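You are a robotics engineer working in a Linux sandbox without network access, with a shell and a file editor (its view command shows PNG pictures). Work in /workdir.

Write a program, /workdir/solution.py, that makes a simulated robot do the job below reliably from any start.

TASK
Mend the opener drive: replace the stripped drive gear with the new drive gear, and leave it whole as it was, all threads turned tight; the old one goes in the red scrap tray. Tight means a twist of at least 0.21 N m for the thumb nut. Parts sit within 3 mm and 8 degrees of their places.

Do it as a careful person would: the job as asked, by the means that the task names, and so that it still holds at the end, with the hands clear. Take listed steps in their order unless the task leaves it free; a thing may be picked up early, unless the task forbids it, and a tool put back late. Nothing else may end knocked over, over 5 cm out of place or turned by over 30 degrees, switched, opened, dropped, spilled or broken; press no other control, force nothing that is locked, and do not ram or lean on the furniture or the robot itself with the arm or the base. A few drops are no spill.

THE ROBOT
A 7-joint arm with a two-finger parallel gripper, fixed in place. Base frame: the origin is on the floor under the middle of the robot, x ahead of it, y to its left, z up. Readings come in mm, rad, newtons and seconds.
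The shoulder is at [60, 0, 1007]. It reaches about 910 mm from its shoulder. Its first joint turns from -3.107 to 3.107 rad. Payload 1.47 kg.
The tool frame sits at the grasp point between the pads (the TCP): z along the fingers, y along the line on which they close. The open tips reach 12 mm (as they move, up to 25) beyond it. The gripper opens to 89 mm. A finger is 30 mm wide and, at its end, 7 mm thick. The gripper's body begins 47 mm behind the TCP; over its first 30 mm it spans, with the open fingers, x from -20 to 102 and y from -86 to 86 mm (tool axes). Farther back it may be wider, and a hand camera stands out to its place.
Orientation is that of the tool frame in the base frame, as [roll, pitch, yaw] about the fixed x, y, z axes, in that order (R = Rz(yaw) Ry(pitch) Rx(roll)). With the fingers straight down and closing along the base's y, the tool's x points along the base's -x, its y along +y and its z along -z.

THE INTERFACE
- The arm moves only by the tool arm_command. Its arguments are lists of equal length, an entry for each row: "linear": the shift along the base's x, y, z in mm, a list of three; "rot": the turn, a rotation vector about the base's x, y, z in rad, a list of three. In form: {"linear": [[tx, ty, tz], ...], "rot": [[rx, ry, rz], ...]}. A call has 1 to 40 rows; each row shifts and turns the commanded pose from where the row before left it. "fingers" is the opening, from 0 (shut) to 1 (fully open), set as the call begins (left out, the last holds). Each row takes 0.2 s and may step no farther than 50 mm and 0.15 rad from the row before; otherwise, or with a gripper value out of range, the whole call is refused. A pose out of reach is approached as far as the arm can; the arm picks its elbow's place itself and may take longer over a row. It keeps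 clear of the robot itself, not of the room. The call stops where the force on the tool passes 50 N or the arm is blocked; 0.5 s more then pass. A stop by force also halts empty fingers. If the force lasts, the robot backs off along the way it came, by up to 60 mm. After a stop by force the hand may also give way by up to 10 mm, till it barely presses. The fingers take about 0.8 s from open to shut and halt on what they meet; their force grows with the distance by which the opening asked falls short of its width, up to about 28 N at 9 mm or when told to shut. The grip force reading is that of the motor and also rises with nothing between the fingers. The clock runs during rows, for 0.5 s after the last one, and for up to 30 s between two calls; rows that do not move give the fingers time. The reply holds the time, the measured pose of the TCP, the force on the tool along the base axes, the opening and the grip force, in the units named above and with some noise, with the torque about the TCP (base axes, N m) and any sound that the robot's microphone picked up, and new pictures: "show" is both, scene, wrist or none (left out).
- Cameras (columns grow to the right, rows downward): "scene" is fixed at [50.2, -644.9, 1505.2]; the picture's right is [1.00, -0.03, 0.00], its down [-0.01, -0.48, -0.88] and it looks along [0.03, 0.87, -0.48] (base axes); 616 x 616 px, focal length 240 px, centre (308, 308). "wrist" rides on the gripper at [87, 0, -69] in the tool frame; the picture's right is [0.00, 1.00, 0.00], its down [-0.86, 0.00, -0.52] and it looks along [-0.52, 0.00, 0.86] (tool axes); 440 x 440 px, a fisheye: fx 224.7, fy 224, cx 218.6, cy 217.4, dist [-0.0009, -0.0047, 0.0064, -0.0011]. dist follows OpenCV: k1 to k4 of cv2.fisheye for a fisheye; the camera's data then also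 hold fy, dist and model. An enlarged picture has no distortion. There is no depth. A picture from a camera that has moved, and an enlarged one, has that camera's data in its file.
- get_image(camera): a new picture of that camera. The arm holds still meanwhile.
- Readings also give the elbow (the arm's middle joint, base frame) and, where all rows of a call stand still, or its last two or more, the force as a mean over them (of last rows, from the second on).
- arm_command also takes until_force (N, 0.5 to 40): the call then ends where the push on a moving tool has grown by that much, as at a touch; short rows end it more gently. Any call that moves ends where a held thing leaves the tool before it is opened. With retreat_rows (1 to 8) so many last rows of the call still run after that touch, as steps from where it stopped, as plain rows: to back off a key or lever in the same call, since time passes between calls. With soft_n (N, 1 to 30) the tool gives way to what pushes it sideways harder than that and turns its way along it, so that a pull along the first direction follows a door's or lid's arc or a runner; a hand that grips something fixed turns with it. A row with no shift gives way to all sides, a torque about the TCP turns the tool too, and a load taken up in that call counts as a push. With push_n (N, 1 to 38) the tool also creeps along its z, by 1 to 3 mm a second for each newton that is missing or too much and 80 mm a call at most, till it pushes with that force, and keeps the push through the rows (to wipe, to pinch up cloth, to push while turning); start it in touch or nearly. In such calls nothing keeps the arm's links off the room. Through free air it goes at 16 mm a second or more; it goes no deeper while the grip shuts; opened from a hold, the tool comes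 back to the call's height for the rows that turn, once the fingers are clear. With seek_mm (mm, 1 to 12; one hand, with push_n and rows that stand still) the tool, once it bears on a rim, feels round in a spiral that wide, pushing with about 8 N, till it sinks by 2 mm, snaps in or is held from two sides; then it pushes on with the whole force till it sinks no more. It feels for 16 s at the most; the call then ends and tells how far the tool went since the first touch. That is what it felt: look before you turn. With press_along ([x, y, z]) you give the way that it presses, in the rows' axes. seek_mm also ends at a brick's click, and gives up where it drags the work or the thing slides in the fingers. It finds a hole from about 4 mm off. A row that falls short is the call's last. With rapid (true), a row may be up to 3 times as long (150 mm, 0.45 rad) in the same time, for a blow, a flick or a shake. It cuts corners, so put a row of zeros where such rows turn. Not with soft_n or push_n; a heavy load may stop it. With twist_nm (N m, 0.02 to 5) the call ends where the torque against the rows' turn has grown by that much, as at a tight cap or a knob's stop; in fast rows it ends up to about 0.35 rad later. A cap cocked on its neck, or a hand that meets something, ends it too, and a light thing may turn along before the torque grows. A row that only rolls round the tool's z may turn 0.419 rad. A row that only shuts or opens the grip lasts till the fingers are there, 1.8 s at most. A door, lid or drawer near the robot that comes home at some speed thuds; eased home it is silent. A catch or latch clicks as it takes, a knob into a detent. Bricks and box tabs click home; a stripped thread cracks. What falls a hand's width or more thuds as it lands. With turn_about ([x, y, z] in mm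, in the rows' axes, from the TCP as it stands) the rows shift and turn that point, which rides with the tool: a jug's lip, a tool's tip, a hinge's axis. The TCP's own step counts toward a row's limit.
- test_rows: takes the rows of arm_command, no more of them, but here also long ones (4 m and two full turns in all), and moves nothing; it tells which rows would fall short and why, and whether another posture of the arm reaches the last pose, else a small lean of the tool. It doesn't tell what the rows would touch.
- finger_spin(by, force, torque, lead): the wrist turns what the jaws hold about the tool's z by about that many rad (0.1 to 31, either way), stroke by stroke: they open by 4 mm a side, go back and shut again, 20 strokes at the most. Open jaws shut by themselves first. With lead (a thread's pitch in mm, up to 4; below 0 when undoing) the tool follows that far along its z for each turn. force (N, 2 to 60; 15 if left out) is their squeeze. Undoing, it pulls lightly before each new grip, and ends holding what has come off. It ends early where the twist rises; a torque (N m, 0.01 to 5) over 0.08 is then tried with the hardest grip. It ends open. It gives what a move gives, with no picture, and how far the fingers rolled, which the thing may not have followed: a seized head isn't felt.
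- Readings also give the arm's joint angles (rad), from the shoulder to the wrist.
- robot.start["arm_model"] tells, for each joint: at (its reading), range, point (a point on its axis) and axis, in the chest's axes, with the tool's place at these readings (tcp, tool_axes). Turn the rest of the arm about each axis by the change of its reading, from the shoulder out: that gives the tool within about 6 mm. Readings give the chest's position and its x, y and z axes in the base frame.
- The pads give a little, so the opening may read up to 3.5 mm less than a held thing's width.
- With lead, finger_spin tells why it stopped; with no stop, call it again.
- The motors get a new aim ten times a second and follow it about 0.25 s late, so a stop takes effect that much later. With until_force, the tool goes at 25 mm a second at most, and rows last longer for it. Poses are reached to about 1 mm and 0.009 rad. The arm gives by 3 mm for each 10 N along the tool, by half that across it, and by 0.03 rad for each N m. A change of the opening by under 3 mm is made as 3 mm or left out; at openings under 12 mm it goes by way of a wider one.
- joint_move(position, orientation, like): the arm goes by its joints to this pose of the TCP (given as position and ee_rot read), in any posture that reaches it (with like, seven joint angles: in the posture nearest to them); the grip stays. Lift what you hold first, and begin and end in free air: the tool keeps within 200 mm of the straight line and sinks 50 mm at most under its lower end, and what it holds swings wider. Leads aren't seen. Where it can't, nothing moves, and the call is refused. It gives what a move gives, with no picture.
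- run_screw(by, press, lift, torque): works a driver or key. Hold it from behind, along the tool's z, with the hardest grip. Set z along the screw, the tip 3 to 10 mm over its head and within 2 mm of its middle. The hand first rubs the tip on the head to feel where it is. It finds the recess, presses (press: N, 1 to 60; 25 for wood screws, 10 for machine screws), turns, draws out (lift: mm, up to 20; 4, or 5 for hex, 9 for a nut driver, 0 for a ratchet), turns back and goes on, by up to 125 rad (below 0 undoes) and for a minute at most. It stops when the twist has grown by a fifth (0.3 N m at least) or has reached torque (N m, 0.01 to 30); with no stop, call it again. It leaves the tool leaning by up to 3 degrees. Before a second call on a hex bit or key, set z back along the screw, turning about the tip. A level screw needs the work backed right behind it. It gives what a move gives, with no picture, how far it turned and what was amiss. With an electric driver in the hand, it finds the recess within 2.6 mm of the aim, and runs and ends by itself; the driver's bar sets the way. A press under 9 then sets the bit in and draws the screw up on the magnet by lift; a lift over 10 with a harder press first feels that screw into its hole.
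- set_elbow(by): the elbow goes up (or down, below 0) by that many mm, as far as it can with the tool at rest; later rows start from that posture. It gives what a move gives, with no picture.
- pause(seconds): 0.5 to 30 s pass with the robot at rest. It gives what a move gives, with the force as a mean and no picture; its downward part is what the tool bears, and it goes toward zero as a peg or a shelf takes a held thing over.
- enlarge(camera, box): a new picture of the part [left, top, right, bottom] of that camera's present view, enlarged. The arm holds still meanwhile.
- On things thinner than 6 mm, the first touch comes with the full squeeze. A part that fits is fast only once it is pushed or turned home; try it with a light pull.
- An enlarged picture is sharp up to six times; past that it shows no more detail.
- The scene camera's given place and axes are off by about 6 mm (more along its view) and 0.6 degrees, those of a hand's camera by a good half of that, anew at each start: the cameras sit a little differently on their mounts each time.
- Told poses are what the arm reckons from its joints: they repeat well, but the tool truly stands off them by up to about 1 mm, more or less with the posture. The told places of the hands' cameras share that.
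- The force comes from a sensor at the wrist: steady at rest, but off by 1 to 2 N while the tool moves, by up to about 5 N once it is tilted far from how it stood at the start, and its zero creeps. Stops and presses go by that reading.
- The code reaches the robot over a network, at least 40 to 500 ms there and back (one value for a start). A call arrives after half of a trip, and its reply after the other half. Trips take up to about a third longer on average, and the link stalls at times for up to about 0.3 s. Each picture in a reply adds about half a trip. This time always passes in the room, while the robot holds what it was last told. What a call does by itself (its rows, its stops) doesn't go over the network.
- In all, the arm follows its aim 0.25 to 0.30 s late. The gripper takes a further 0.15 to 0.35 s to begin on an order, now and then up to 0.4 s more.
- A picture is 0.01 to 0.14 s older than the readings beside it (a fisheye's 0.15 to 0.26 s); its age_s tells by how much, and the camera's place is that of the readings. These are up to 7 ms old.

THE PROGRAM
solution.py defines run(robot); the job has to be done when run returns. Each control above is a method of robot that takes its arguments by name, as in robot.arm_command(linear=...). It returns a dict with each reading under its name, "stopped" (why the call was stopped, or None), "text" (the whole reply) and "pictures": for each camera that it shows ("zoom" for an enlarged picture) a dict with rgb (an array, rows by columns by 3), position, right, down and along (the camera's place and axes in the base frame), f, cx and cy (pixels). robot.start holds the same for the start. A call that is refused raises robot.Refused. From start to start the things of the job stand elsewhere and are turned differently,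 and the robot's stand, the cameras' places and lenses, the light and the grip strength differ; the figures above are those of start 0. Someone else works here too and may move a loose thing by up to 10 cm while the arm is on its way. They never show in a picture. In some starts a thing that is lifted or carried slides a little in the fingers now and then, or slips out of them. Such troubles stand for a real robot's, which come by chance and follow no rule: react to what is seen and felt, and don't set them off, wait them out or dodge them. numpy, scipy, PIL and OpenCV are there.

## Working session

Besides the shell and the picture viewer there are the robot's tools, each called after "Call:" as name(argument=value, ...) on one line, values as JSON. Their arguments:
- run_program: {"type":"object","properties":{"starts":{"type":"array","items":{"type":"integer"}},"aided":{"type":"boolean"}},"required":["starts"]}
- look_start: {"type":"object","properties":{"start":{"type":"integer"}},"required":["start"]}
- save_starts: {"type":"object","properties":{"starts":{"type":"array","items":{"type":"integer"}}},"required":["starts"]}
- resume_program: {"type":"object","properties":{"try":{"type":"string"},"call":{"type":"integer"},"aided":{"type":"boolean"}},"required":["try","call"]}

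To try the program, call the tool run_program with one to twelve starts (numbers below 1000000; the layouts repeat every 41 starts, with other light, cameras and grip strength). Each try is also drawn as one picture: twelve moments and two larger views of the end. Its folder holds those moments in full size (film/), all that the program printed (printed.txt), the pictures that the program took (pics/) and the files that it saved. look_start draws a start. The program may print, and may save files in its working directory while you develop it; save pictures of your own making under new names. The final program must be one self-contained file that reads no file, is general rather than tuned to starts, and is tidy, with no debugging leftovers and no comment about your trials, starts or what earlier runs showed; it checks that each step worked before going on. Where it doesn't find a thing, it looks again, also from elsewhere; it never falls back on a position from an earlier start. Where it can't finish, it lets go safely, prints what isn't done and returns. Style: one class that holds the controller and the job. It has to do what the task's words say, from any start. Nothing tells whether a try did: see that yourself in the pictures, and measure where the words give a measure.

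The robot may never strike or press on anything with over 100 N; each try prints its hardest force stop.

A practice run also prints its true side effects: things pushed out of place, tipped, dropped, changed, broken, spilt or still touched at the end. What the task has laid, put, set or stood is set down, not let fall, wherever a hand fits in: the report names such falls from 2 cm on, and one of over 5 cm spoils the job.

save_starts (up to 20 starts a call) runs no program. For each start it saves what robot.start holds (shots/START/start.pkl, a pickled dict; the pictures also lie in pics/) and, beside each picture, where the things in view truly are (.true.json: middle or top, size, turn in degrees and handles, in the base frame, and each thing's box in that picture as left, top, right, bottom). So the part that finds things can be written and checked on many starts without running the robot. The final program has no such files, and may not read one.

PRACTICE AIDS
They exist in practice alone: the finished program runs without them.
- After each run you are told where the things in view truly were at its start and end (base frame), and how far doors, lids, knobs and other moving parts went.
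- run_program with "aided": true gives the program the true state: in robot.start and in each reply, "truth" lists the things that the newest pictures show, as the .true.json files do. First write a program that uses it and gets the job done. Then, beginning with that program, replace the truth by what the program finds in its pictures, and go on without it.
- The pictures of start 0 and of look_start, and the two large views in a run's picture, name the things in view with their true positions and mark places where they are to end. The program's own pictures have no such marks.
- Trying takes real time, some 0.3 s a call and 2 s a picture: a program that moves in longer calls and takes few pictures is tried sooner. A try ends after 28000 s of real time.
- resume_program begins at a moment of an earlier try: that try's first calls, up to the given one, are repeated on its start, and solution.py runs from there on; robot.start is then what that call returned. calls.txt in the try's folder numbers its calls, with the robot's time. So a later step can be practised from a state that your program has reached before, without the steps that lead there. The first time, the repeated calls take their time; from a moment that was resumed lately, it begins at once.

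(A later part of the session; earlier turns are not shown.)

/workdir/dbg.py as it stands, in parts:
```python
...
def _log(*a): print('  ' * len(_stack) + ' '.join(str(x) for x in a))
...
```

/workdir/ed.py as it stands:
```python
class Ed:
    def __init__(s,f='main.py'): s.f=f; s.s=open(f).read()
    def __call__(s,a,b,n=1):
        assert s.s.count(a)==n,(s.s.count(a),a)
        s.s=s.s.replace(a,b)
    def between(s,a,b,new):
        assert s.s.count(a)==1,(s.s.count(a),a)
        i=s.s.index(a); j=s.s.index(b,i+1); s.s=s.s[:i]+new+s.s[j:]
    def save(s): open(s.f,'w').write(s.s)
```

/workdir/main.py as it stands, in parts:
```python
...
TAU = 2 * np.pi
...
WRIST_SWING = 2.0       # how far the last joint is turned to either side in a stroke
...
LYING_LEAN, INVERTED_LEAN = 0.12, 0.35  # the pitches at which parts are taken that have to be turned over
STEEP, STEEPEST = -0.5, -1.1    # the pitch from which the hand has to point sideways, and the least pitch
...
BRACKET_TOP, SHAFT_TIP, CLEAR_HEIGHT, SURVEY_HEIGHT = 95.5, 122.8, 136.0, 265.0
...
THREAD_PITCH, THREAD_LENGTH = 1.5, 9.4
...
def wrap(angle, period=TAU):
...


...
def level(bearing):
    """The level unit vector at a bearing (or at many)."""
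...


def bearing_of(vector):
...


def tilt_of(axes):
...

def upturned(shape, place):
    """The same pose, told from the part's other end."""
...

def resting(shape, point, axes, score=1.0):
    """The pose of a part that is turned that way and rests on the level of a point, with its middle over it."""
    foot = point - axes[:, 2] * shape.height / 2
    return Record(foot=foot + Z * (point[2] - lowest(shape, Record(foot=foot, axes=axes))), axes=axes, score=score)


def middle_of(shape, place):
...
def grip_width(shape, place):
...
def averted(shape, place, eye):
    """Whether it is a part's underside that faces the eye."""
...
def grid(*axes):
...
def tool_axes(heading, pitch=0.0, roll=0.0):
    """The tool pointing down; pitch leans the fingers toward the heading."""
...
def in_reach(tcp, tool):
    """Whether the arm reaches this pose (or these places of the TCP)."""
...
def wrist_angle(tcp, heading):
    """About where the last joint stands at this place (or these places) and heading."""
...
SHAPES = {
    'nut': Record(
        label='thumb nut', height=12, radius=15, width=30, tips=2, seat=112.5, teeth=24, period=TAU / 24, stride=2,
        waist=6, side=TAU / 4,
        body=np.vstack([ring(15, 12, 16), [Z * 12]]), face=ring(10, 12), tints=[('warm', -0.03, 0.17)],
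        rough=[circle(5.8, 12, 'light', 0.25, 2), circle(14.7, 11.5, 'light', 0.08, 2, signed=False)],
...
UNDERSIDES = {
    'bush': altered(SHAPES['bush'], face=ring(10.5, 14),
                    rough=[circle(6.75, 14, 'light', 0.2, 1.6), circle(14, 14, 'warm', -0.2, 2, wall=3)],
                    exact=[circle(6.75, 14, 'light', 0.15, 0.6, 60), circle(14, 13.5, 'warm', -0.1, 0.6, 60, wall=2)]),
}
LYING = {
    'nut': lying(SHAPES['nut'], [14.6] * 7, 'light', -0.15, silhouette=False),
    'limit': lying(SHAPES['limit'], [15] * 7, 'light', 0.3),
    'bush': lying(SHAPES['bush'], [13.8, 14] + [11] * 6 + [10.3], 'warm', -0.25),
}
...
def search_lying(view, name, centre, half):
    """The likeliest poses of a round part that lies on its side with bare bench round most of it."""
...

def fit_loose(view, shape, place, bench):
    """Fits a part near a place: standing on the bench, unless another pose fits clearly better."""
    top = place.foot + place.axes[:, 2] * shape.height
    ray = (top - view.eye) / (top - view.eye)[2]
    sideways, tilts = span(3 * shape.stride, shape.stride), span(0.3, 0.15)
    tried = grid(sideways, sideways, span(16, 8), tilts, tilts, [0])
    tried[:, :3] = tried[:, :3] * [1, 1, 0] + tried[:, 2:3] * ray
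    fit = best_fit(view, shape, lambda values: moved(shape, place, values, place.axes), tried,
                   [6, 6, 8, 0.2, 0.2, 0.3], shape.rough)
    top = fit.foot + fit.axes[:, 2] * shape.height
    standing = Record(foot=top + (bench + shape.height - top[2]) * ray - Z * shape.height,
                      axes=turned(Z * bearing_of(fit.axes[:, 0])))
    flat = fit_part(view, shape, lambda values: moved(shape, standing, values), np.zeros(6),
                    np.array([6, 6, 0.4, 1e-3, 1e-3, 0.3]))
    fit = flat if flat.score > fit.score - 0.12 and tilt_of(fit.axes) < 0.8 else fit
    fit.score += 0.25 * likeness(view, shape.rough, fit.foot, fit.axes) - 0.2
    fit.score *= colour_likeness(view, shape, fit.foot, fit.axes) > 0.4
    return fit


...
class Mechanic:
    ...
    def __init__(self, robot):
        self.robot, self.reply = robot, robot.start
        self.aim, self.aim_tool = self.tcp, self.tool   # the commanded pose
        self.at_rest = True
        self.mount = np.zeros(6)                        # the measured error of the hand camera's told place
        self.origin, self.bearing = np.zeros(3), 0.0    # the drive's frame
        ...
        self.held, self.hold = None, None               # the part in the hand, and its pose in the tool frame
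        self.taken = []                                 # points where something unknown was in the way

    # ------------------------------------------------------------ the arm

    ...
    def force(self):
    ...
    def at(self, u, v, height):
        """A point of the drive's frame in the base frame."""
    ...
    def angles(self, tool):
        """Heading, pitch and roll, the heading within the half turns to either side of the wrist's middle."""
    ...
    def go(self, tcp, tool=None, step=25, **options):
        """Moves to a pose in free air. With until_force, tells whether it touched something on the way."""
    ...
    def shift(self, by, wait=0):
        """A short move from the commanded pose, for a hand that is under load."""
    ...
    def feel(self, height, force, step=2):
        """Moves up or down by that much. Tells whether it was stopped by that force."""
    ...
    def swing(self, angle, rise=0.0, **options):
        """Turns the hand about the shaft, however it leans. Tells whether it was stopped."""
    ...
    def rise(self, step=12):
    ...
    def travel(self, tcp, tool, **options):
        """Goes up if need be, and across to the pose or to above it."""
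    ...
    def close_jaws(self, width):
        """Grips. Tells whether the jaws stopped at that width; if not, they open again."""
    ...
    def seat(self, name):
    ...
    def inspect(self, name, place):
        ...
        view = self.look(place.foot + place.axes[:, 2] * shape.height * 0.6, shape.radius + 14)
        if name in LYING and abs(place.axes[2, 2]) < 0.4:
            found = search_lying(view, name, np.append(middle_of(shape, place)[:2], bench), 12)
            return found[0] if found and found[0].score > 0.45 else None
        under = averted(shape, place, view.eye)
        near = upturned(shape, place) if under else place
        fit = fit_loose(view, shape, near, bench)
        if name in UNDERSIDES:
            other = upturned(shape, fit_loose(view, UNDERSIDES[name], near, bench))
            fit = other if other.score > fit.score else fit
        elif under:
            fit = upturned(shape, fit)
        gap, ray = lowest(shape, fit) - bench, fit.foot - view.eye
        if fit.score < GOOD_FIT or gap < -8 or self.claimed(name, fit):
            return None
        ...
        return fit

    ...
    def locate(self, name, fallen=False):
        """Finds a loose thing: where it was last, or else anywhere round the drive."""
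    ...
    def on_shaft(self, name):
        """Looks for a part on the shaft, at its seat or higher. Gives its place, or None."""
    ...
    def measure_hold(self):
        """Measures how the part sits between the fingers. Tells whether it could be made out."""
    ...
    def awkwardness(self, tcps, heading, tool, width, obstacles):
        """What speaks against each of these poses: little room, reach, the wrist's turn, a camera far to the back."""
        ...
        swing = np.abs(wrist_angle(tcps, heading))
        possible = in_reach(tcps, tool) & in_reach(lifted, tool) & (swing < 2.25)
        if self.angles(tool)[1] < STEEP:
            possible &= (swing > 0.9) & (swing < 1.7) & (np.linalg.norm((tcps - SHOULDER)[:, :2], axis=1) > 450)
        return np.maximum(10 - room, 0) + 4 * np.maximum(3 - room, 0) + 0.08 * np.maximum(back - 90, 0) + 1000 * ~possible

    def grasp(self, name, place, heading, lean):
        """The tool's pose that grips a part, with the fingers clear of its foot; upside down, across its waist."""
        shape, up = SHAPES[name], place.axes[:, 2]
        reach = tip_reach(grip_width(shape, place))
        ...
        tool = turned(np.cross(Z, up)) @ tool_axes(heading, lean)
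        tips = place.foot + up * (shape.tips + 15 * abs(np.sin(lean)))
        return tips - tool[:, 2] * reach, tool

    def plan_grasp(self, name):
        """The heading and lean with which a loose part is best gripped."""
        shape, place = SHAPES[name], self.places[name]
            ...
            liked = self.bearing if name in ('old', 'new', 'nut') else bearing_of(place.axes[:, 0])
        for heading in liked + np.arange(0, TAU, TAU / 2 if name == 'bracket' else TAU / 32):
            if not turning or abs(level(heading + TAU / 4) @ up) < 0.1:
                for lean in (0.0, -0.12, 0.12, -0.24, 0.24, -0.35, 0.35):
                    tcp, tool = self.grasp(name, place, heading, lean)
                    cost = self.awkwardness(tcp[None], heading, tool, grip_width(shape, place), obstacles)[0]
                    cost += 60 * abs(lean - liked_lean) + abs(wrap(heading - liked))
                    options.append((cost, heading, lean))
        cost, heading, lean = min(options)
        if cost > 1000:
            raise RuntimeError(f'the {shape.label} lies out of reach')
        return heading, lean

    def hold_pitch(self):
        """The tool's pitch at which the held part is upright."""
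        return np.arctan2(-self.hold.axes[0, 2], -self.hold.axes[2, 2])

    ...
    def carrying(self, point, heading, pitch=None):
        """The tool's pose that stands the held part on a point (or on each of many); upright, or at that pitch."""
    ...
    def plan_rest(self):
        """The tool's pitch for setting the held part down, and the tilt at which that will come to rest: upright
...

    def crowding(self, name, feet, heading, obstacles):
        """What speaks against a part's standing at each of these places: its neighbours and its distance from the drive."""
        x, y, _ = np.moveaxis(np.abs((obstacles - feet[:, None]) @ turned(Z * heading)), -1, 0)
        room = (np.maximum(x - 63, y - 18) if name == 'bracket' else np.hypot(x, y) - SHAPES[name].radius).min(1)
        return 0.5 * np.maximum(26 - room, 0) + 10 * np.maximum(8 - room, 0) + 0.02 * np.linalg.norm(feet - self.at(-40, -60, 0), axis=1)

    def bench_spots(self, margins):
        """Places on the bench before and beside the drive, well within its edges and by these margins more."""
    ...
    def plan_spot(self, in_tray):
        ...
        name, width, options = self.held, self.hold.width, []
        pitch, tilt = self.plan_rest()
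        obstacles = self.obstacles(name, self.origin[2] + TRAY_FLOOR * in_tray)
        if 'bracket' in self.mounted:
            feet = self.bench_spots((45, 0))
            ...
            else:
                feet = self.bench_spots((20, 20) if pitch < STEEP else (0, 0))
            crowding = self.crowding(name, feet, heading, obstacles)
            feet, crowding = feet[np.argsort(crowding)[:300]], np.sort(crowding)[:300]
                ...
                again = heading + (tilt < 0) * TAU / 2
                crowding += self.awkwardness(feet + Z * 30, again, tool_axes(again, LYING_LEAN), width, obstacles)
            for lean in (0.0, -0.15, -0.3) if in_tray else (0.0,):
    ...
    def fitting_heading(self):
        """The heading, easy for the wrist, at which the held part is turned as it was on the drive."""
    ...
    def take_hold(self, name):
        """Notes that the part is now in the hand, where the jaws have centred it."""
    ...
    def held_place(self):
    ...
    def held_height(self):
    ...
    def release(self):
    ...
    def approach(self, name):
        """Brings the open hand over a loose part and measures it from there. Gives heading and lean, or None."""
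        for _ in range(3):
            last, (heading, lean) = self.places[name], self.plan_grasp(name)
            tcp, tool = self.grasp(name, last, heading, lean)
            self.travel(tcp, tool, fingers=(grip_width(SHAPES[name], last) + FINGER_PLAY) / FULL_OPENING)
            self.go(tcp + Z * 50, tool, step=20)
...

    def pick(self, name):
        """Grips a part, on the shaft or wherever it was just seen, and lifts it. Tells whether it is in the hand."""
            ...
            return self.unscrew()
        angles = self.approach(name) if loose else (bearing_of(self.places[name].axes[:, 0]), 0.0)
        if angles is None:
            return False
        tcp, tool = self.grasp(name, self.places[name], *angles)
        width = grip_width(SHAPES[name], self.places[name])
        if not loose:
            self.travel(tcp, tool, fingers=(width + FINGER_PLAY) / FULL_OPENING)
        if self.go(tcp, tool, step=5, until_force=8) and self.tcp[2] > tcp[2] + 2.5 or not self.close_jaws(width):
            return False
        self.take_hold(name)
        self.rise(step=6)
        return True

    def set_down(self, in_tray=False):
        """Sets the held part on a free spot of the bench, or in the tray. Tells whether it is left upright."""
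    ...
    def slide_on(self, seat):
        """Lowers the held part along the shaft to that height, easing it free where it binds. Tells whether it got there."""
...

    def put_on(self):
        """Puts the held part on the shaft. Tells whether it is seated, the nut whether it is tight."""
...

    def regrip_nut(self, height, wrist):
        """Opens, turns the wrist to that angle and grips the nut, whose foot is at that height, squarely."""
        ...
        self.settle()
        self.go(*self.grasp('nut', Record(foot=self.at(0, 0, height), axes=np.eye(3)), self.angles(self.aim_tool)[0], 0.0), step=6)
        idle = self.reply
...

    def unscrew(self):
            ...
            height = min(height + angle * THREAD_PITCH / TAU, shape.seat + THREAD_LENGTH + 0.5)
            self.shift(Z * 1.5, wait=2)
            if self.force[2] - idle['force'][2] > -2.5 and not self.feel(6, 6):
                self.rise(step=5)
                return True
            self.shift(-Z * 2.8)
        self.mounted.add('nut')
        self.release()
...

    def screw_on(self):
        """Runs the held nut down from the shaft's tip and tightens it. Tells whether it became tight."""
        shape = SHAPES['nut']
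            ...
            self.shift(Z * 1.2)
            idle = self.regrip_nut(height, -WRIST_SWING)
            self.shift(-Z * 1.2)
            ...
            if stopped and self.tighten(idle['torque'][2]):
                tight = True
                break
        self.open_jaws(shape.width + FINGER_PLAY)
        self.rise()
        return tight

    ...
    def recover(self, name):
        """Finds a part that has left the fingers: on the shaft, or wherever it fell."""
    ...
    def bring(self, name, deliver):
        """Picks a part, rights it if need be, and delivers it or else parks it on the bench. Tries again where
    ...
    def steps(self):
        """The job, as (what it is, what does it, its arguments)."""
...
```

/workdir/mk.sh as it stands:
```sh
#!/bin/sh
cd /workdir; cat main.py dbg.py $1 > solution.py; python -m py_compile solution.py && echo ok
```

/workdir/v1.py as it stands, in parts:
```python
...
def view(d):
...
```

```bash
cd /workdir && n=$(grep -n "screw_on RAISED" runs/025_start56/printed.txt | cut -d: -f1); sed -n "$((n-22)),$((n+12))p" runs/025_start56/printed.txt | sed 's/^ *//' | cut -c1-230; echo; awk -v n=$n 'NR>n' runs/025_start56/printed.txt | grep -A2 "< approach" | grep -v "^--" | sed 's/^ *//' | cut -c1-200 | head -14; echo; awk '/HOOK recover bush/{f=1} f' runs/025_start59/printed.txt | grep -A2 "< approach" | grep -v "^--" | sed 's/^ *//' | cut -c1-220 | sed -n 4,18p
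```

```text
~ fit P([524.25  36.8  875.41] yaw -170.3 tilt 0.0 sc 0.81)
< measure_hold True ERR [-0.74 -0.2  -0.59] yaw 0.7 tilt 0.0 vs 0 hold P([-0.25 -0.01 25.99] yaw -99.6 tilt 179.9 sc -1.00) pitch 0.002 cpu 0.2
> put_on ()  t1166 call 654
. 655 t1170 [124.68 -75.72   0.14] [-0.   -0.    0.36] () -> [649.4, -39.9, 901.2] F [-0.7, 0.1, -1.7] T -0.01 w 29.6 q7 -1.915   
. 656 t1170 [0.   0.13 0.54] [-0.  0. -0.] () -> [649.2, -39.1, 901.8] F [-0.4, 0.0, -1.6] T -0.01 w 29.6 q7 -1.915   
> measure_hold ()  t1170 call 656
* view 128
~ fit P([649.03 -39.5  876.11] yaw -149.7 tilt 0.2 sc 0.83)
< measure_hold True ERR [ 0.05 -0.52  0.11] yaw 0.3 tilt 0.2 vs 0 hold P([-0.37 -0.26 25.49] yaw -99.5 tilt 179.9 sc -1.00) pitch 0.002 cpu 0.2
. 659 t1174 [ 0.19  0.2  -6.51] [-0. -0. -0.] () -> [649.2, -38.2, 895.6] F [-1.0, 0.3, -1.7] T 0.0 w 29.6 q7 -1.911   
> slide_on (121.90)  t1174 call 659
. 660 t1176 [  0.     0.   -11.87] [ 0.  0. -0.] ((until_force, 10)) -> [650.2, -38.1, 887.7] F [-3.2, 1.0, 5.4] T 0.0 w 29.6 q7 -1.911   
< slide_on True  cpu 0.0
> screw_on ()  t1176 call 660
. 661 t1177 [0.   0.   2.55] [0. 0. 0.] () -> [650.1, -38.1, 887.7] F [-0.2, 0.4, 1.9] T -0.01 w 29.6 q7 -1.909   
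. 662 t1183 [-0.62 -1.06 -0.95] [ 0.    0.   -3.91] ((twist_nm, 0.13)) -> [649.6, -40.9, 887.9] F [-1.2, -0.4, 3.2] T 0.0 w 29.6 q7 1.777   
. 663 t1184 [0.  0.  1.2] [0. 0. 0.] () -> [648.5, -40.2, 887.5] F [-0.3, -0.2, -0.2] T -0.01 w 29.6 q7 1.777   
. 664 t1186 [0. 0. 0.] [0. 0. 0.] ((fingers, 0.47)) -> [649.1, -39.7, 887.2] F [-0.7, 0.2, -1.2] T -0.01 w 41.4 q7 1.777   
. 665 t1189 [0. 0. 0.] [-0.   -0.01  3.78] () -> [649.1, -39.6, 886.9] F [-0.7, 0.1, -1.4] T -0.01 w 41.4 q7 -1.784   
. 666 t1190 [0.52 0.4  0.26] [-0.  0.  0.] () -> [649.1, -39.7, 886.9] F [-0.5, 0.2, -1.2] T -0.01 w 41.4 q7 -1.784   
. 667 t1191 [0. 0. 0.] [0. 0. 0.] ((fingers, 0.00)) -> [649.3, -39.7, 887.3] F [-0.6, 0.5, -1.0] T -0.01 w 0.0 q7 -1.784   
. 668 t1193 [0. 0. 0.] [0. 0. 0.] ((fingers, 0.47)) -> [649.3, -39.7, 887.2] F [-0.7, 0.2, -1.1] T -0.02 w 41.4 q7 -1.784   
< screw_on RAISED InterruptedError()
< put_on RAISED InterruptedError()
> recover (nut)  t1193 call 668
. 669 t1194 [0. 0. 0.] [0. 0. 0.] ((fingers, 0.47)) -> [649.3, -39.7, 887.2] F [-0.8, 0.4, -1.0] T -0.01 w 41.4 q7 -1.784   
> on_shaft (nut)  t1197 call 670
. 671 t1198 [ 0.    0.   15.33] [0. 0. 0.] () -> [649.0, -39.6, 903.5] F [-0.8, 0.1, -1.0] T -0.01 w 41.4 q7 -1.787   
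. 672 t1199 [ 0.    0.   -0.56] [0. 0. 0.] () -> [649.0, -39.6, 903.1] F [-0.7, 0.0, -1.0] T -0.01 w 41.4 q7 -1.787   
. 673 t1201 [ 0.    0.   -0.16] [ 0.    0.   -0.23] ((fingers, 1.00)) -> [649.3, -39.8, 902.6] F [-0.9, 0.0, -1.7] T -0.01 w 88.8 q7 -1.576   
* view 129
~ fit P([649.7  -39.4  850.35] yaw -92.1 tilt 0.2 sc 0.20)
< on_shaft None TRUE [736.0, -27.0, 746.0] tilt 0 cpu 0.1
> locate (nut) {'fallen': True} t1203 call 675
. 676 t1205 [0. 0. 0.] [ 0. -0. -0.] ((fingers, 0.47)) -> [649.3, -39.8, 902.6] F [-0.9, -0.2, -1.1] T -0.01 w 42.2 q7 -1.573   

< approach (3.14, 0.00)  cpu 0.2
. 684 t1217 [ -0.98  -0.28 -50.  ] [ 0.  0. -0.] ((until_force, 8)) -> [735.0, -26.6, 799.9] F [-1.0, -0.2, -2.0] T 0.0 w 42.2 q7 -0.065  stopped in row 6: the force on the tool changed by as much as 
< pick False  cpu 0.2
< approach (3.14, 0.00)  cpu 0.2
. 696 t1238 [ -0.57  -0.06 -49.98] [-0.  0. -0.] ((until_force, 8)) -> [734.5, -26.2, 787.8] F [-1.7, 0.9, -2.2] T -0.01 w 42.2 q7 -0.063  stopped in row 8: the force on the tool changed by as much as
< pick False  cpu 0.2
< approach (3.14, 0.00)  cpu 0.2
. 708 t1260 [ -0.5    0.14 -49.93] [-0.  0. -0.] ((until_force, 8)) -> [733.8, -26.4, 776.7] F [-1.2, -0.8, -2.1] T 0.0 w 42.2 q7 -0.058  stopped in row 10: the force on the tool changed by as much as
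< pick False  cpu 0.2
< approach (3.14, 0.00)  cpu 0.2
. 720 t1281 [ -0.7    0.54 -49.9 ] [-0.  0. -0.] ((until_force, 8)) -> [733.8, -26.5, 767.4] F [-1.9, 0.2, 1.0] T 0.0 w 42.2 q7 -0.059   
. 721 t1282 [ 0.1  0.  -0.7] [ 0.    0.01 -0.  ] ((until_force, 8)) -> [734.6, -26.5, 767.1] F [-2.7, 0.3, 1.9] T 0.0 w 42.2 q7 -0.063   

< approach (1.13, 0.12)  cpu 0.2
. 331 t517 [ -3.36   9.99 -50.26] [ 0.   -0.    0.35] ((until_force, 8)) -> [510.9, -109.0, 786.1] F [-1.0, 0.5, 1.2] T 0.0 w 33.9 q7 1.562  stopped in row 11: the force on the tool changed by as much as was asked; the c
< pick False  cpu 0.2
< approach (-2.44, 0.12)  cpu 0.3
. 345 t539 [ -0.8  -0.1 -50. ] [-0.  0. -0.] ((until_force, 8)) -> [518.7, -105.1, 788.2] F [-1.1, 0.6, 2.1] T 0.02 w 33.9 q7 -0.819  stopped in row 10: the force on the tool changed by as much as was asked; the commande
< pick False  cpu 0.3
< approach (-2.53, 0.12)  cpu 0.2
. 358 t555 [  0.09  -1.26 -50.  ] [-0.    0.   -0.09] ((until_force, 8)) -> [519.3, -105.9, 788.5] F [-0.7, 0.7, 0.5] T 0.02 w 33.9 q7 -0.77  stopped in row 10: the force on the tool changed by as much as was asked; the 
< pick False  cpu 0.2
< approach (-2.53, 0.12)  cpu 0.2
. 371 t571 [  0.09  -1.26 -50.  ] [-0.    0.   -0.09] ((until_force, 8)) -> [519.4, -105.6, 788.6] F [-0.7, 0.6, 0.9] T 0.01 w 33.9 q7 -0.759  stopped in row 10: the force on the tool changed by as much as was asked; the
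< pick False  cpu 0.2
< approach (-2.36, 0.12)  cpu 0.3
. 383 t586 [ -1.23   0.36 -49.82] [-0.    0.    0.09] ((until_force, 8)) -> [519.1, -105.4, 788.7] F [-0.4, 0.4, 0.4] T 0.02 w 33.9 q7 -0.864  stopped in row 9: the force on the tool changed by as much as was asked; the 
< pick False  cpu 0.3
```

```bash
cd /workdir && cat > e5.py <<'EOF'
from ed import Ed
rep = Ed()
# a part with nothing under it stands on the bench
rep('''def fit_loose(view, shape, place, bench):
    """Fits a part near a place: standing on the bench, unless another pose fits clearly better."""
''', '''def fit_loose(view, shape, place, bench, props):
    """Fits a part near a place: standing on the bench, unless another pose fits clearly better and the part
    can rest that way, on its edge or on one of the props."""
''')
rep('''    fit = flat if flat.score > fit.score - 0.12 and tilt_of(fit.axes) < 0.8 else fit
''', '''    propped = np.linalg.norm((props - fit.foot)[:, :2], axis=1).min() < shape.radius + 3
    if not propped and fit.foot[2] < bench + 9 and tilt_of(fit.axes) < 0.25:
        flat.score = max(flat.score, fit.score - 0.1)
    fit = flat if flat.score > fit.score - 0.12 and tilt_of(fit.axes) < 0.8 else fit
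''')
rep.between('''        if name in LYING and abs(place.axes[2, 2]) < 0.4:''', '''        elif under:''', '''        if name in LYING and abs(place.axes[2, 2]) < 0.4:
            found = search_lying(view, name, np.append(middle_of(shape, place)[:2], bench), 12)
            if not found or found[0].score < 0.45:
                return None
            unmoved = np.linalg.norm(middle_of(shape, found[0]) - middle_of(shape, place)) < 3
            return place if unmoved and place.score > found[0].score + 0.1 else found[0]
        under, props = averted(shape, place, view.eye), self.obstacles(name, bench)
        near = upturned(shape, place) if under else place
        fit = fit_loose(view, shape, near, bench, props)
        if name in UNDERSIDES:
            other = upturned(shape, fit_loose(view, UNDERSIDES[name], near, bench, props))
            fit = other if other.score > fit.score else fit
''')
rep("def resting(shape, point, axes, score=1.0):", "def resting(shape, point, axes, score=0.0):")

# grasps: more choice, and no endless repeat of one that failed
rep("""        self.taken = []                                 # points where something unknown was in the way
""", """        self.taken = []                                 # points where something unknown was in the way
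        self.misses = []                                # the headings of the grasps that have just failed
""")
rep("""        possible = in_reach(tcps, tool) & in_reach(lifted, tool) & (swing < 2.25)
""", """        possible = in_reach(tcps, tool) & in_reach(lifted, tool)
        possible &= np.maximum(swing, abs(wrist_angle(self.origin, heading))) < 2.95
""")
rep("""        return np.maximum(10 - room, 0) + 4 * np.maximum(3 - room, 0) + 0.08 * np.maximum(back - 90, 0) + 1000 * ~possible
""", """        return (np.maximum(10 - room, 0) + 4 * np.maximum(3 - room, 0) + 0.08 * np.maximum(back - 90, 0)
                + 15 * np.maximum(swing - 2.1, 0) + 1000 * ~possible)
""")
rep('''    def grasp(self, name, place, heading, lean):
        """The tool's pose that grips a part, with the fingers clear of its foot; upside down, across its waist."""
''', '''    def grasp(self, name, place, heading, lean=0.0, aside=0.0):
        """The tool's pose that grips a part, with the fingers clear of its foot and that far aside from its
        middle; upside down, across its waist."""
''')
rep("""        tips = place.foot + up * (shape.tips + 15 * abs(np.sin(lean)))
""", """        tips = place.foot + up * (shape.tips + 15 * abs(np.sin(lean))) + level(heading) * aside
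""")
rep.between("""        for heading in liked + np.arange(0, TAU,""", """    def hold_pitch(self):""", """        for heading in liked + np.arange(0, TAU, TAU / 2 if name == 'bracket' else TAU / 32):
            if turning and abs(level(heading + TAU / 4) @ up) > 0.1:
                continue
            misses = sum(abs(wrap(heading - missed)) < 0.5 for missed in self.misses)
            for lean, aside in grid((0, -0.12, 0.12, -0.24, 0.24, -0.35, 0.35), [0] if turning else (0, -7, 7)):
                tcp, tool = self.grasp(name, place, heading, lean, aside)
                cost = self.awkwardness(tcp[None], heading, tool, grip_width(shape, place), obstacles)[0]
                cost += 60 * abs(lean - liked_lean) + abs(wrap(heading - liked)) + abs(aside) + 8 * misses
                options.append((cost, heading, lean, aside))
        if min(options)[0] > 1000:
            raise RuntimeError(f'the {shape.label} lies out of reach')
        return min(options)[1:]

""")
rep('''"""The heading and lean with which a loose part is best gripped."""''', '''"""The heading, lean and offset with which a loose part is best gripped."""''')
rep("""measures it from there. Gives heading and lean, or None.""", """measures it from there. Gives the grasp, or None.""")
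rep("""            last, (heading, lean) = self.places[name], self.plan_grasp(name)
            tcp, tool = self.grasp(name, last, heading, lean)
""", """            last, (heading, lean, aside) = self.places[name], self.plan_grasp(name)
            tcp, tool = self.grasp(name, last, heading, lean, aside)
""")
rep("""                return heading, lean
        return None""", """                return heading, lean, aside
        return None""")
rep("""        angles = self.approach(name) if loose else (bearing_of(self.places[name].axes[:, 0]), 0.0)
        if angles is None:
            return False
        tcp, tool = self.grasp(name, self.places[name], *angles)
""", """        grasp = self.approach(name) if loose else [bearing_of(self.places[name].axes[:, 0])]
        if grasp is None:
            return False
        tcp, tool = self.grasp(name, self.places[name], *grasp)
""")
rep("""not self.close_jaws(width):
            return False
        self.take_hold(name)
""", """not self.close_jaws(width):
            self.misses.append(grasp[0])
            return False
        self.misses = []
        self.take_hold(name)
""")
rep("self.angles(self.aim_tool)[0], 0.0), step=6)", "self.angles(self.aim_tool)[0]), step=6)")
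# room for a part that may tumble
rep("def crowding(self, name, feet, heading, obstacles):", "def crowding(self, name, feet, heading, obstacles, margin=0):")
rep("np.hypot(x, y) - SHAPES[name].radius).min(1)\n", "np.hypot(x, y) - SHAPES[name].radius).min(1) - margin\n")
rep("""        pitch, tilt = self.plan_rest()
        obstacles =""", """        pitch, tilt = self.plan_rest()
        margin = 20 if pitch < STEEP else 0
        obstacles =""")
rep("self.bench_spots((20, 20) if pitch < STEEP else (0, 0))", "self.bench_spots((margin, margin))")
rep("crowding = self.crowding(name, feet, heading, obstacles)", "crowding = self.crowding(name, feet, heading, obstacles, margin)")
rep("crowding += self.awkwardness(feet + Z * 30, again, tool_axes(again, LYING_LEAN), width, obstacles)",
    "tcps = feet + Z * 30 - level(again) * 20\n                crowding += self.awkwardness(tcps, again, tool_axes(again, LYING_LEAN), width, obstacles)")

# the nut is let go only once it has caught the thread
rep.between("""    def put_on(self):""", """    def regrip_nut(""", '''    def line_up(self):
        """Brings the held part just over the shaft's tip. Tells whether it sits well enough in the hand for that."""
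        hover = self.at(0, 0, CLEAR_HEIGHT)
        self.travel(*self.carrying(hover, self.fitting_heading()))
        if not self.measure_hold() or abs(self.hold_pitch()) > 0.2:
            return False
        self.go(*self.carrying(hover - Z * 5, self.fitting_heading()), step=8)
        for _ in range(2):
            error = (self.origin - self.held_place().foot) * [1, 1, 0]
            if np.abs(error).max() > 0.6:
                self.shift(error * (np.abs(error) > 0.6))
        return True

    def put_on(self):
        """Puts the held part on the shaft. Tells whether it is seated, the nut whether it is tight."""
        name, shape = self.held, SHAPES[self.held]
        for _ in range(3):
            if not self.line_up():
                break
            if self.start_nut() if name == 'nut' else self.slide_on(shape.seat):
                tight = self.screw_on() if name == 'nut' else self.release()
                self.mounted.add(name)
                place = self.on_shaft(name)
                seated = place is None or place.foot[2] < self.seat(name).foot[2] + 2.2
                self.places[name] = self.seat(name) if seated else place
                return seated and (tight or name != 'nut')
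            self.rise(step=6)
            if abs(self.hold_pitch()) > 0.2:
                break
        self.set_down()
        return False

    def comes_off(self, idle):
        """Pulls lightly at the held nut, from a hand that is already 1.3 mm up. Tells whether it is off the thread."""
        self.shift(Z * 1.5, wait=2)
        if self.force[2] - idle[2] > -2.5 and not self.feel(6, 6):
            return True
        self.shift(-Z * 1.5)
        return False

    def start_nut(self):
        """Sets the held nut on the shaft's tip and gives it a first stroke. Tells whether it has caught the thread."""
        shape, idle = SHAPES['nut'], self.force
        if not self.slide_on(shape.seat + THREAD_LENGTH):
            return False
        if self.held_height() < shape.seat + THREAD_LENGTH - 1.5 and not self.feel(-3, 6):
            self.hold = upturned(shape, self.hold)  # only the right way up does it meet the thread
            return False
        self.shift(Z * (self.tcp[2] - 1.2 - self.aim[2]))
        self.swing(self.wrist - WRIST_SWING, -2 * WRIST_SWING * THREAD_PITCH / TAU, twist_nm=0.13)
        self.shift(Z * (self.tcp[2] + 1.3 - self.aim[2]))
        return not self.comes_off(idle)

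''')
rep("""            self.shift(Z * 1.5, wait=2)
            if self.force[2] - idle['force'][2] > -2.5 and not self.feel(6, 6):
                self.rise(step=5)
                return True
            self.shift(-Z * 2.8)
""", """            if self.comes_off(idle['force']):
                self.rise(step=5)
                return True
            self.shift(-Z * 1.3)
""")
rep.between('''        """Runs the held nut down from the shaft's tip''', """            idle = self.regrip_nut(height, -WRIST_SWING)""", '''        """Runs the started nut down and tightens it. Tells whether it became tight."""
        shape, height, tight = SHAPES['nut'], self.held_height(), False
        for _ in range(18):
''')
rep("""                tight = True
                break
        self.open_jaws""", """                tight = True
                break
            self.shift(Z * 1.2)
        self.open_jaws""")
rep.save()
EOF
cp main.py main_v5.py; python e5.py && grep -n "def screw_on" -A18 main.py; grep -h -A6 "> screw_on" runs/025_start{42,57,59,60}/printed.txt | sed 's/^ *//' | cut -c1-150
```

```text
1226:    def screw_on(self):
1227-        """Runs the started nut down and tightens it. Tells whether it became tight."""
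1228-        shape, height, tight = SHAPES['nut'], self.held_height(), False
1229-        for _ in range(18):
1230-            idle = self.regrip_nut(height, -WRIST_SWING)
1231-            self.shift(-Z * 1.2)
1232-            start, angle = self.heading, self.wrist - WRIST_SWING
1233-            stopped = self.roll(angle, angle * THREAD_PITCH / TAU, step=0.2, twist_nm=0.13)
1234-            height = max(height - (start - self.heading) * THREAD_PITCH / TAU, shape.seat)
1235-            if stopped and self.tighten(idle['torque'][2]):
1236-                tight = True
1237-                break
1238-            self.shift(Z * 1.2)
1239-        self.open_jaws(shape.width + FINGER_PLAY)
1240-        self.rise()
1241-        return tight
1242-
1243-    def tighten(self, zero):
1244-        """Turns on in small steps, reading the twist at rest. Tells whether it got high enough."""
> screw_on ()  t1051 call 591
. 592 t1052 [0.   0.   1.56] [0. 0. 0.] () -> [650.8, 9.7, 887.4] F [-1.6, -0.3, 3.5] T 0.01 w 29.6 q7 -1.82   
. 593 t1059 [ 0.09 -0.61 -0.95] [ 0.    0.   -3.82] ((twist_nm, 0.13)) -> [650.6, 10.3, 886.6] F [-0.8, -0.5, 2.1] T 0.03 w 29.6 q7 1.77   
. 594 t1060 [0.  0.  1.2] [0. 0. 0.] () -> [650.6, 10.3, 886.6] F [0.6, -0.4, 0.7] T 0.01 w 29.6 q7 1.768   
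. 595 t1061 [0. 0. 0.] [0. 0. 0.] ((fingers, 0.47)) -> [650.6, 10.3, 886.5] F [0.6, -0.3, 0.2] T 0.01 w 41.5 q7 1.768   
. 596 t1064 [0. 0. 0.] [-0.   -0.01  3.77] () -> [651.0, 9.8, 886.8] F [0.3, 0.0, 0.3] T 0.01 w 41.5 q7 -1.775   
. 597 t1065 [0.06 0.32 1.21] [-0.  0.  0.] () -> [650.8, 10.3, 887.9] F [0.4, -0.3, 0.3] T 0.0 w 41.5 q7 -1.77   
--
> screw_on ()  t984 call 652
. 653 t984 [0.   0.   1.45] [0. 0. 0.] () -> [381.7, 395.9, 886.8] F [-2.7, -3.3, 3.2] T -0.02 w 29.5 q7 -1.955   
. 654 t991 [ 0.71 -0.95 -0.95] [ 0.    0.   -3.95] ((twist_nm, 0.13)) -> [381.9, 395.7, 885.6] F [-3.2, 1.3, 0.1] T 0.04 w 29.5 q7 1.909   
. 655 t992 [0.  0.  1.2] [0. 0. 0.] () -> [381.9, 395.7, 885.6] F [-2.5, 1.9, -1.7] T 0.04 w 29.5 q7 1.911   
. 656 t993 [0. 0. 0.] [0. 0. 0.] ((fingers, 0.47)) -> [382.5, 395.6, 887.2] F [-0.4, -0.1, -0.2] T 0.02 w 41.6 q7 1.909   
. 657 t996 [0. 0. 0.] [ 0.01 -0.02  3.91] () -> [382.6, 395.3, 887.1] F [-0.6, -0.1, 0.4] T 0.01 w 41.6 q7 -1.932   
. 658 t997 [-0.15  0.63  1.02] [-0. -0.  0.] () -> [381.8, 396.3, 888.3] F [-0.8, 0.0, 0.3] T 0.02 w 41.6 q7 -1.916   
--
> screw_on ()  t1188 call 775
. 776 t1189 [0.   0.   1.02] [0. 0. 0.] () -> [600.5, 60.0, 888.3] F [-2.1, -0.5, 4.3] T 0.0 w 29.7 q7 -1.909   
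. 777 t1195 [-0.03 -0.19 -0.95] [ 0.    0.   -3.91] ((twist_nm, 0.13)) -> [600.3, 60.3, 887.1] F [-0.7, 0.1, 3.5] T 0.04 w 29.7 q7 1.855   
. 778 t1196 [0.  0.  1.2] [0. 0. 0.] () -> [600.3, 60.3, 887.1] F [0.9, 0.4, -0.6] T -0.02 w 29.7 q7 1.854   
. 779 t1197 [0. 0. 0.] [0. 0. 0.] ((fingers, 0.47)) -> [600.4, 60.1, 887.4] F [-0.5, -0.4, 0.4] T 0.01 w 41.7 q7 1.852   
. 780 t1200 [0. 0. 0.] [-0.   -0.    3.85] () -> [600.2, 59.7, 887.5] F [-0.4, -0.5, 0.4] T 0.01 w 41.7 q7 -1.868   
. 781 t1201 [0.05 0.09 0.98] [-0.  0.  0.] () -> [600.5, 60.0, 888.9] F [-0.3, -0.2, 0.5] T 0.01 w 41.7 q7 -1.864   
--
> screw_on ()  t1021 call 625
. 626 t1022 [0.   0.   0.47] [0. 0. 0.] () -> [451.0, 538.2, 888.2] F [-0.3, -2.4, 2.7] T -0.06 w 29.2 q7 -1.801   
. 627 t1028 [ 1.53 -1.37 -0.95] [ 0.   0.  -3.8] ((twist_nm, 0.13)) -> [453.2, 536.8, 887.6] F [3.1, -0.1, 0.8] T 0.0 w 29.2 q7 1.773   
. 628 t1029 [0.  0.  1.2] [0. 0. 0.] () -> [453.2, 536.8, 887.6] F [3.2, 0.4, -0.5] T 0.0 w 29.2 q7 1.773   
. 629 t1030 [0. 0. 0.] [0. 0. 0.] ((fingers, 0.47)) -> [451.8, 537.4, 888.3] F [-0.5, 0.1, 0.3] T -0.02 w 42.3 q7 1.768   
. 630 t1033 [0. 0. 0.] [-0.01  0.02  3.77] () -> [452.0, 537.0, 888.3] F [-0.2, 0.3, 0.2] T -0.02 w 42.3 q7 -1.77   
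. 631 t1034 [-0.3   0.95  0.14] [0. 0. 0.] () -> [451.6, 538.3, 888.4] F [-0.3, 0.1, 0.0] T -0.03 w 42.3 q7 -1.765   
```

```bash
cd /workdir && cat > e5.py <<'EOF'
from ed import Ed
rep = Ed()
rep("""        shape, height, tight = SHAPES['nut'], self.held_height(), False
""", """        shape, tight = SHAPES['nut'], False
        height = shape.seat + THREAD_LENGTH - 2 * WRIST_SWING * THREAD_PITCH / TAU
""")
rep("""        swing = np.abs(wrist_angle(tcps, heading))
""", """        over_drive = wrist_angle(self.origin, heading)
        swing = np.abs(over_drive + wrap(wrist_angle(tcps, heading) - over_drive))
""")
rep("""        possible = in_reach(tcps, tool) & in_reach(lifted, tool)
        possible &= np.maximum(swing, abs(wrist_angle(self.origin, heading))) < 2.95
""", """        possible = in_reach(tcps, tool) & in_reach(lifted, tool) & (np.maximum(swing, abs(over_drive)) < 2.95)
""")
rep.save()
EOF
python e5.py; cat > h_place.py <<'EOF'


def _put(m, name, u, v):
    """Drops a part from 6 mm at an awkward place, then lets the program fetch it."""
    _log('HOOK put', name, u, v)
    try:
        m.locate(name)
        if not m.pick(name): return
        m.measure_hold()
        foot, obstacles = m.at(u, v, 0), m.obstacles(name, m.origin[2])
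        def cost(h, p):
            tcp, tool = m.carrying(foot, h, p)
            return m.awkwardness(tcp[None], h, tool, m.hold.width, obstacles)[0] + 30 * abs(p)
        c, h, p = min((cost(h, p), h, p) for h in m.bearing + np.arange(32) * TAU / 32 for p in (0, -.15, .15, -.3, .3))
        _log('HOOK cost', c, h - m.bearing, p)
        m.travel(*m.carrying(foot, h, p)); m.go(*m.carrying(foot + Z * 50, h, p), step=15, until_force=8)
        m.go(*m.carrying(foot + Z * 2, h, p), step=5, until_force=6)
        _log('HOOK joints', m.reply['joint angles'], m.reply['elbow'])
        m.release()
    except InterruptedError:
        _log('HOOK slip'); m.recover(name)
    m.bring(name, None)
    _log('HOOK done', name, m.reply['joint angles'], m.reply['elbow'])

def HOOK(m):
    s = m.steps()
    k = int(m.robot.start['pictures']['wrist']['rgb'].astype(int).sum()) % 3
    spots = [[(13, -77), (-40, -88), (98, 10)], [(50, -79), (-98, -30), (0, -95)], [(-20, -76), (100, -40), (70, 80)]][k]
    T = lambda name, n: [('x', _put, (m, name) + spots[n])]
    m.steps = lambda: s[:4] + T('nut', 0) + T('nut', 1) + T('nut', 2) + s[4:5] + T('limit', 0) + T('limit', 1) + [('x', m.bring, ('limit', m.put_on)), s[-1]]
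EOF
./mk.sh h_place.py
```

```text
ok
```

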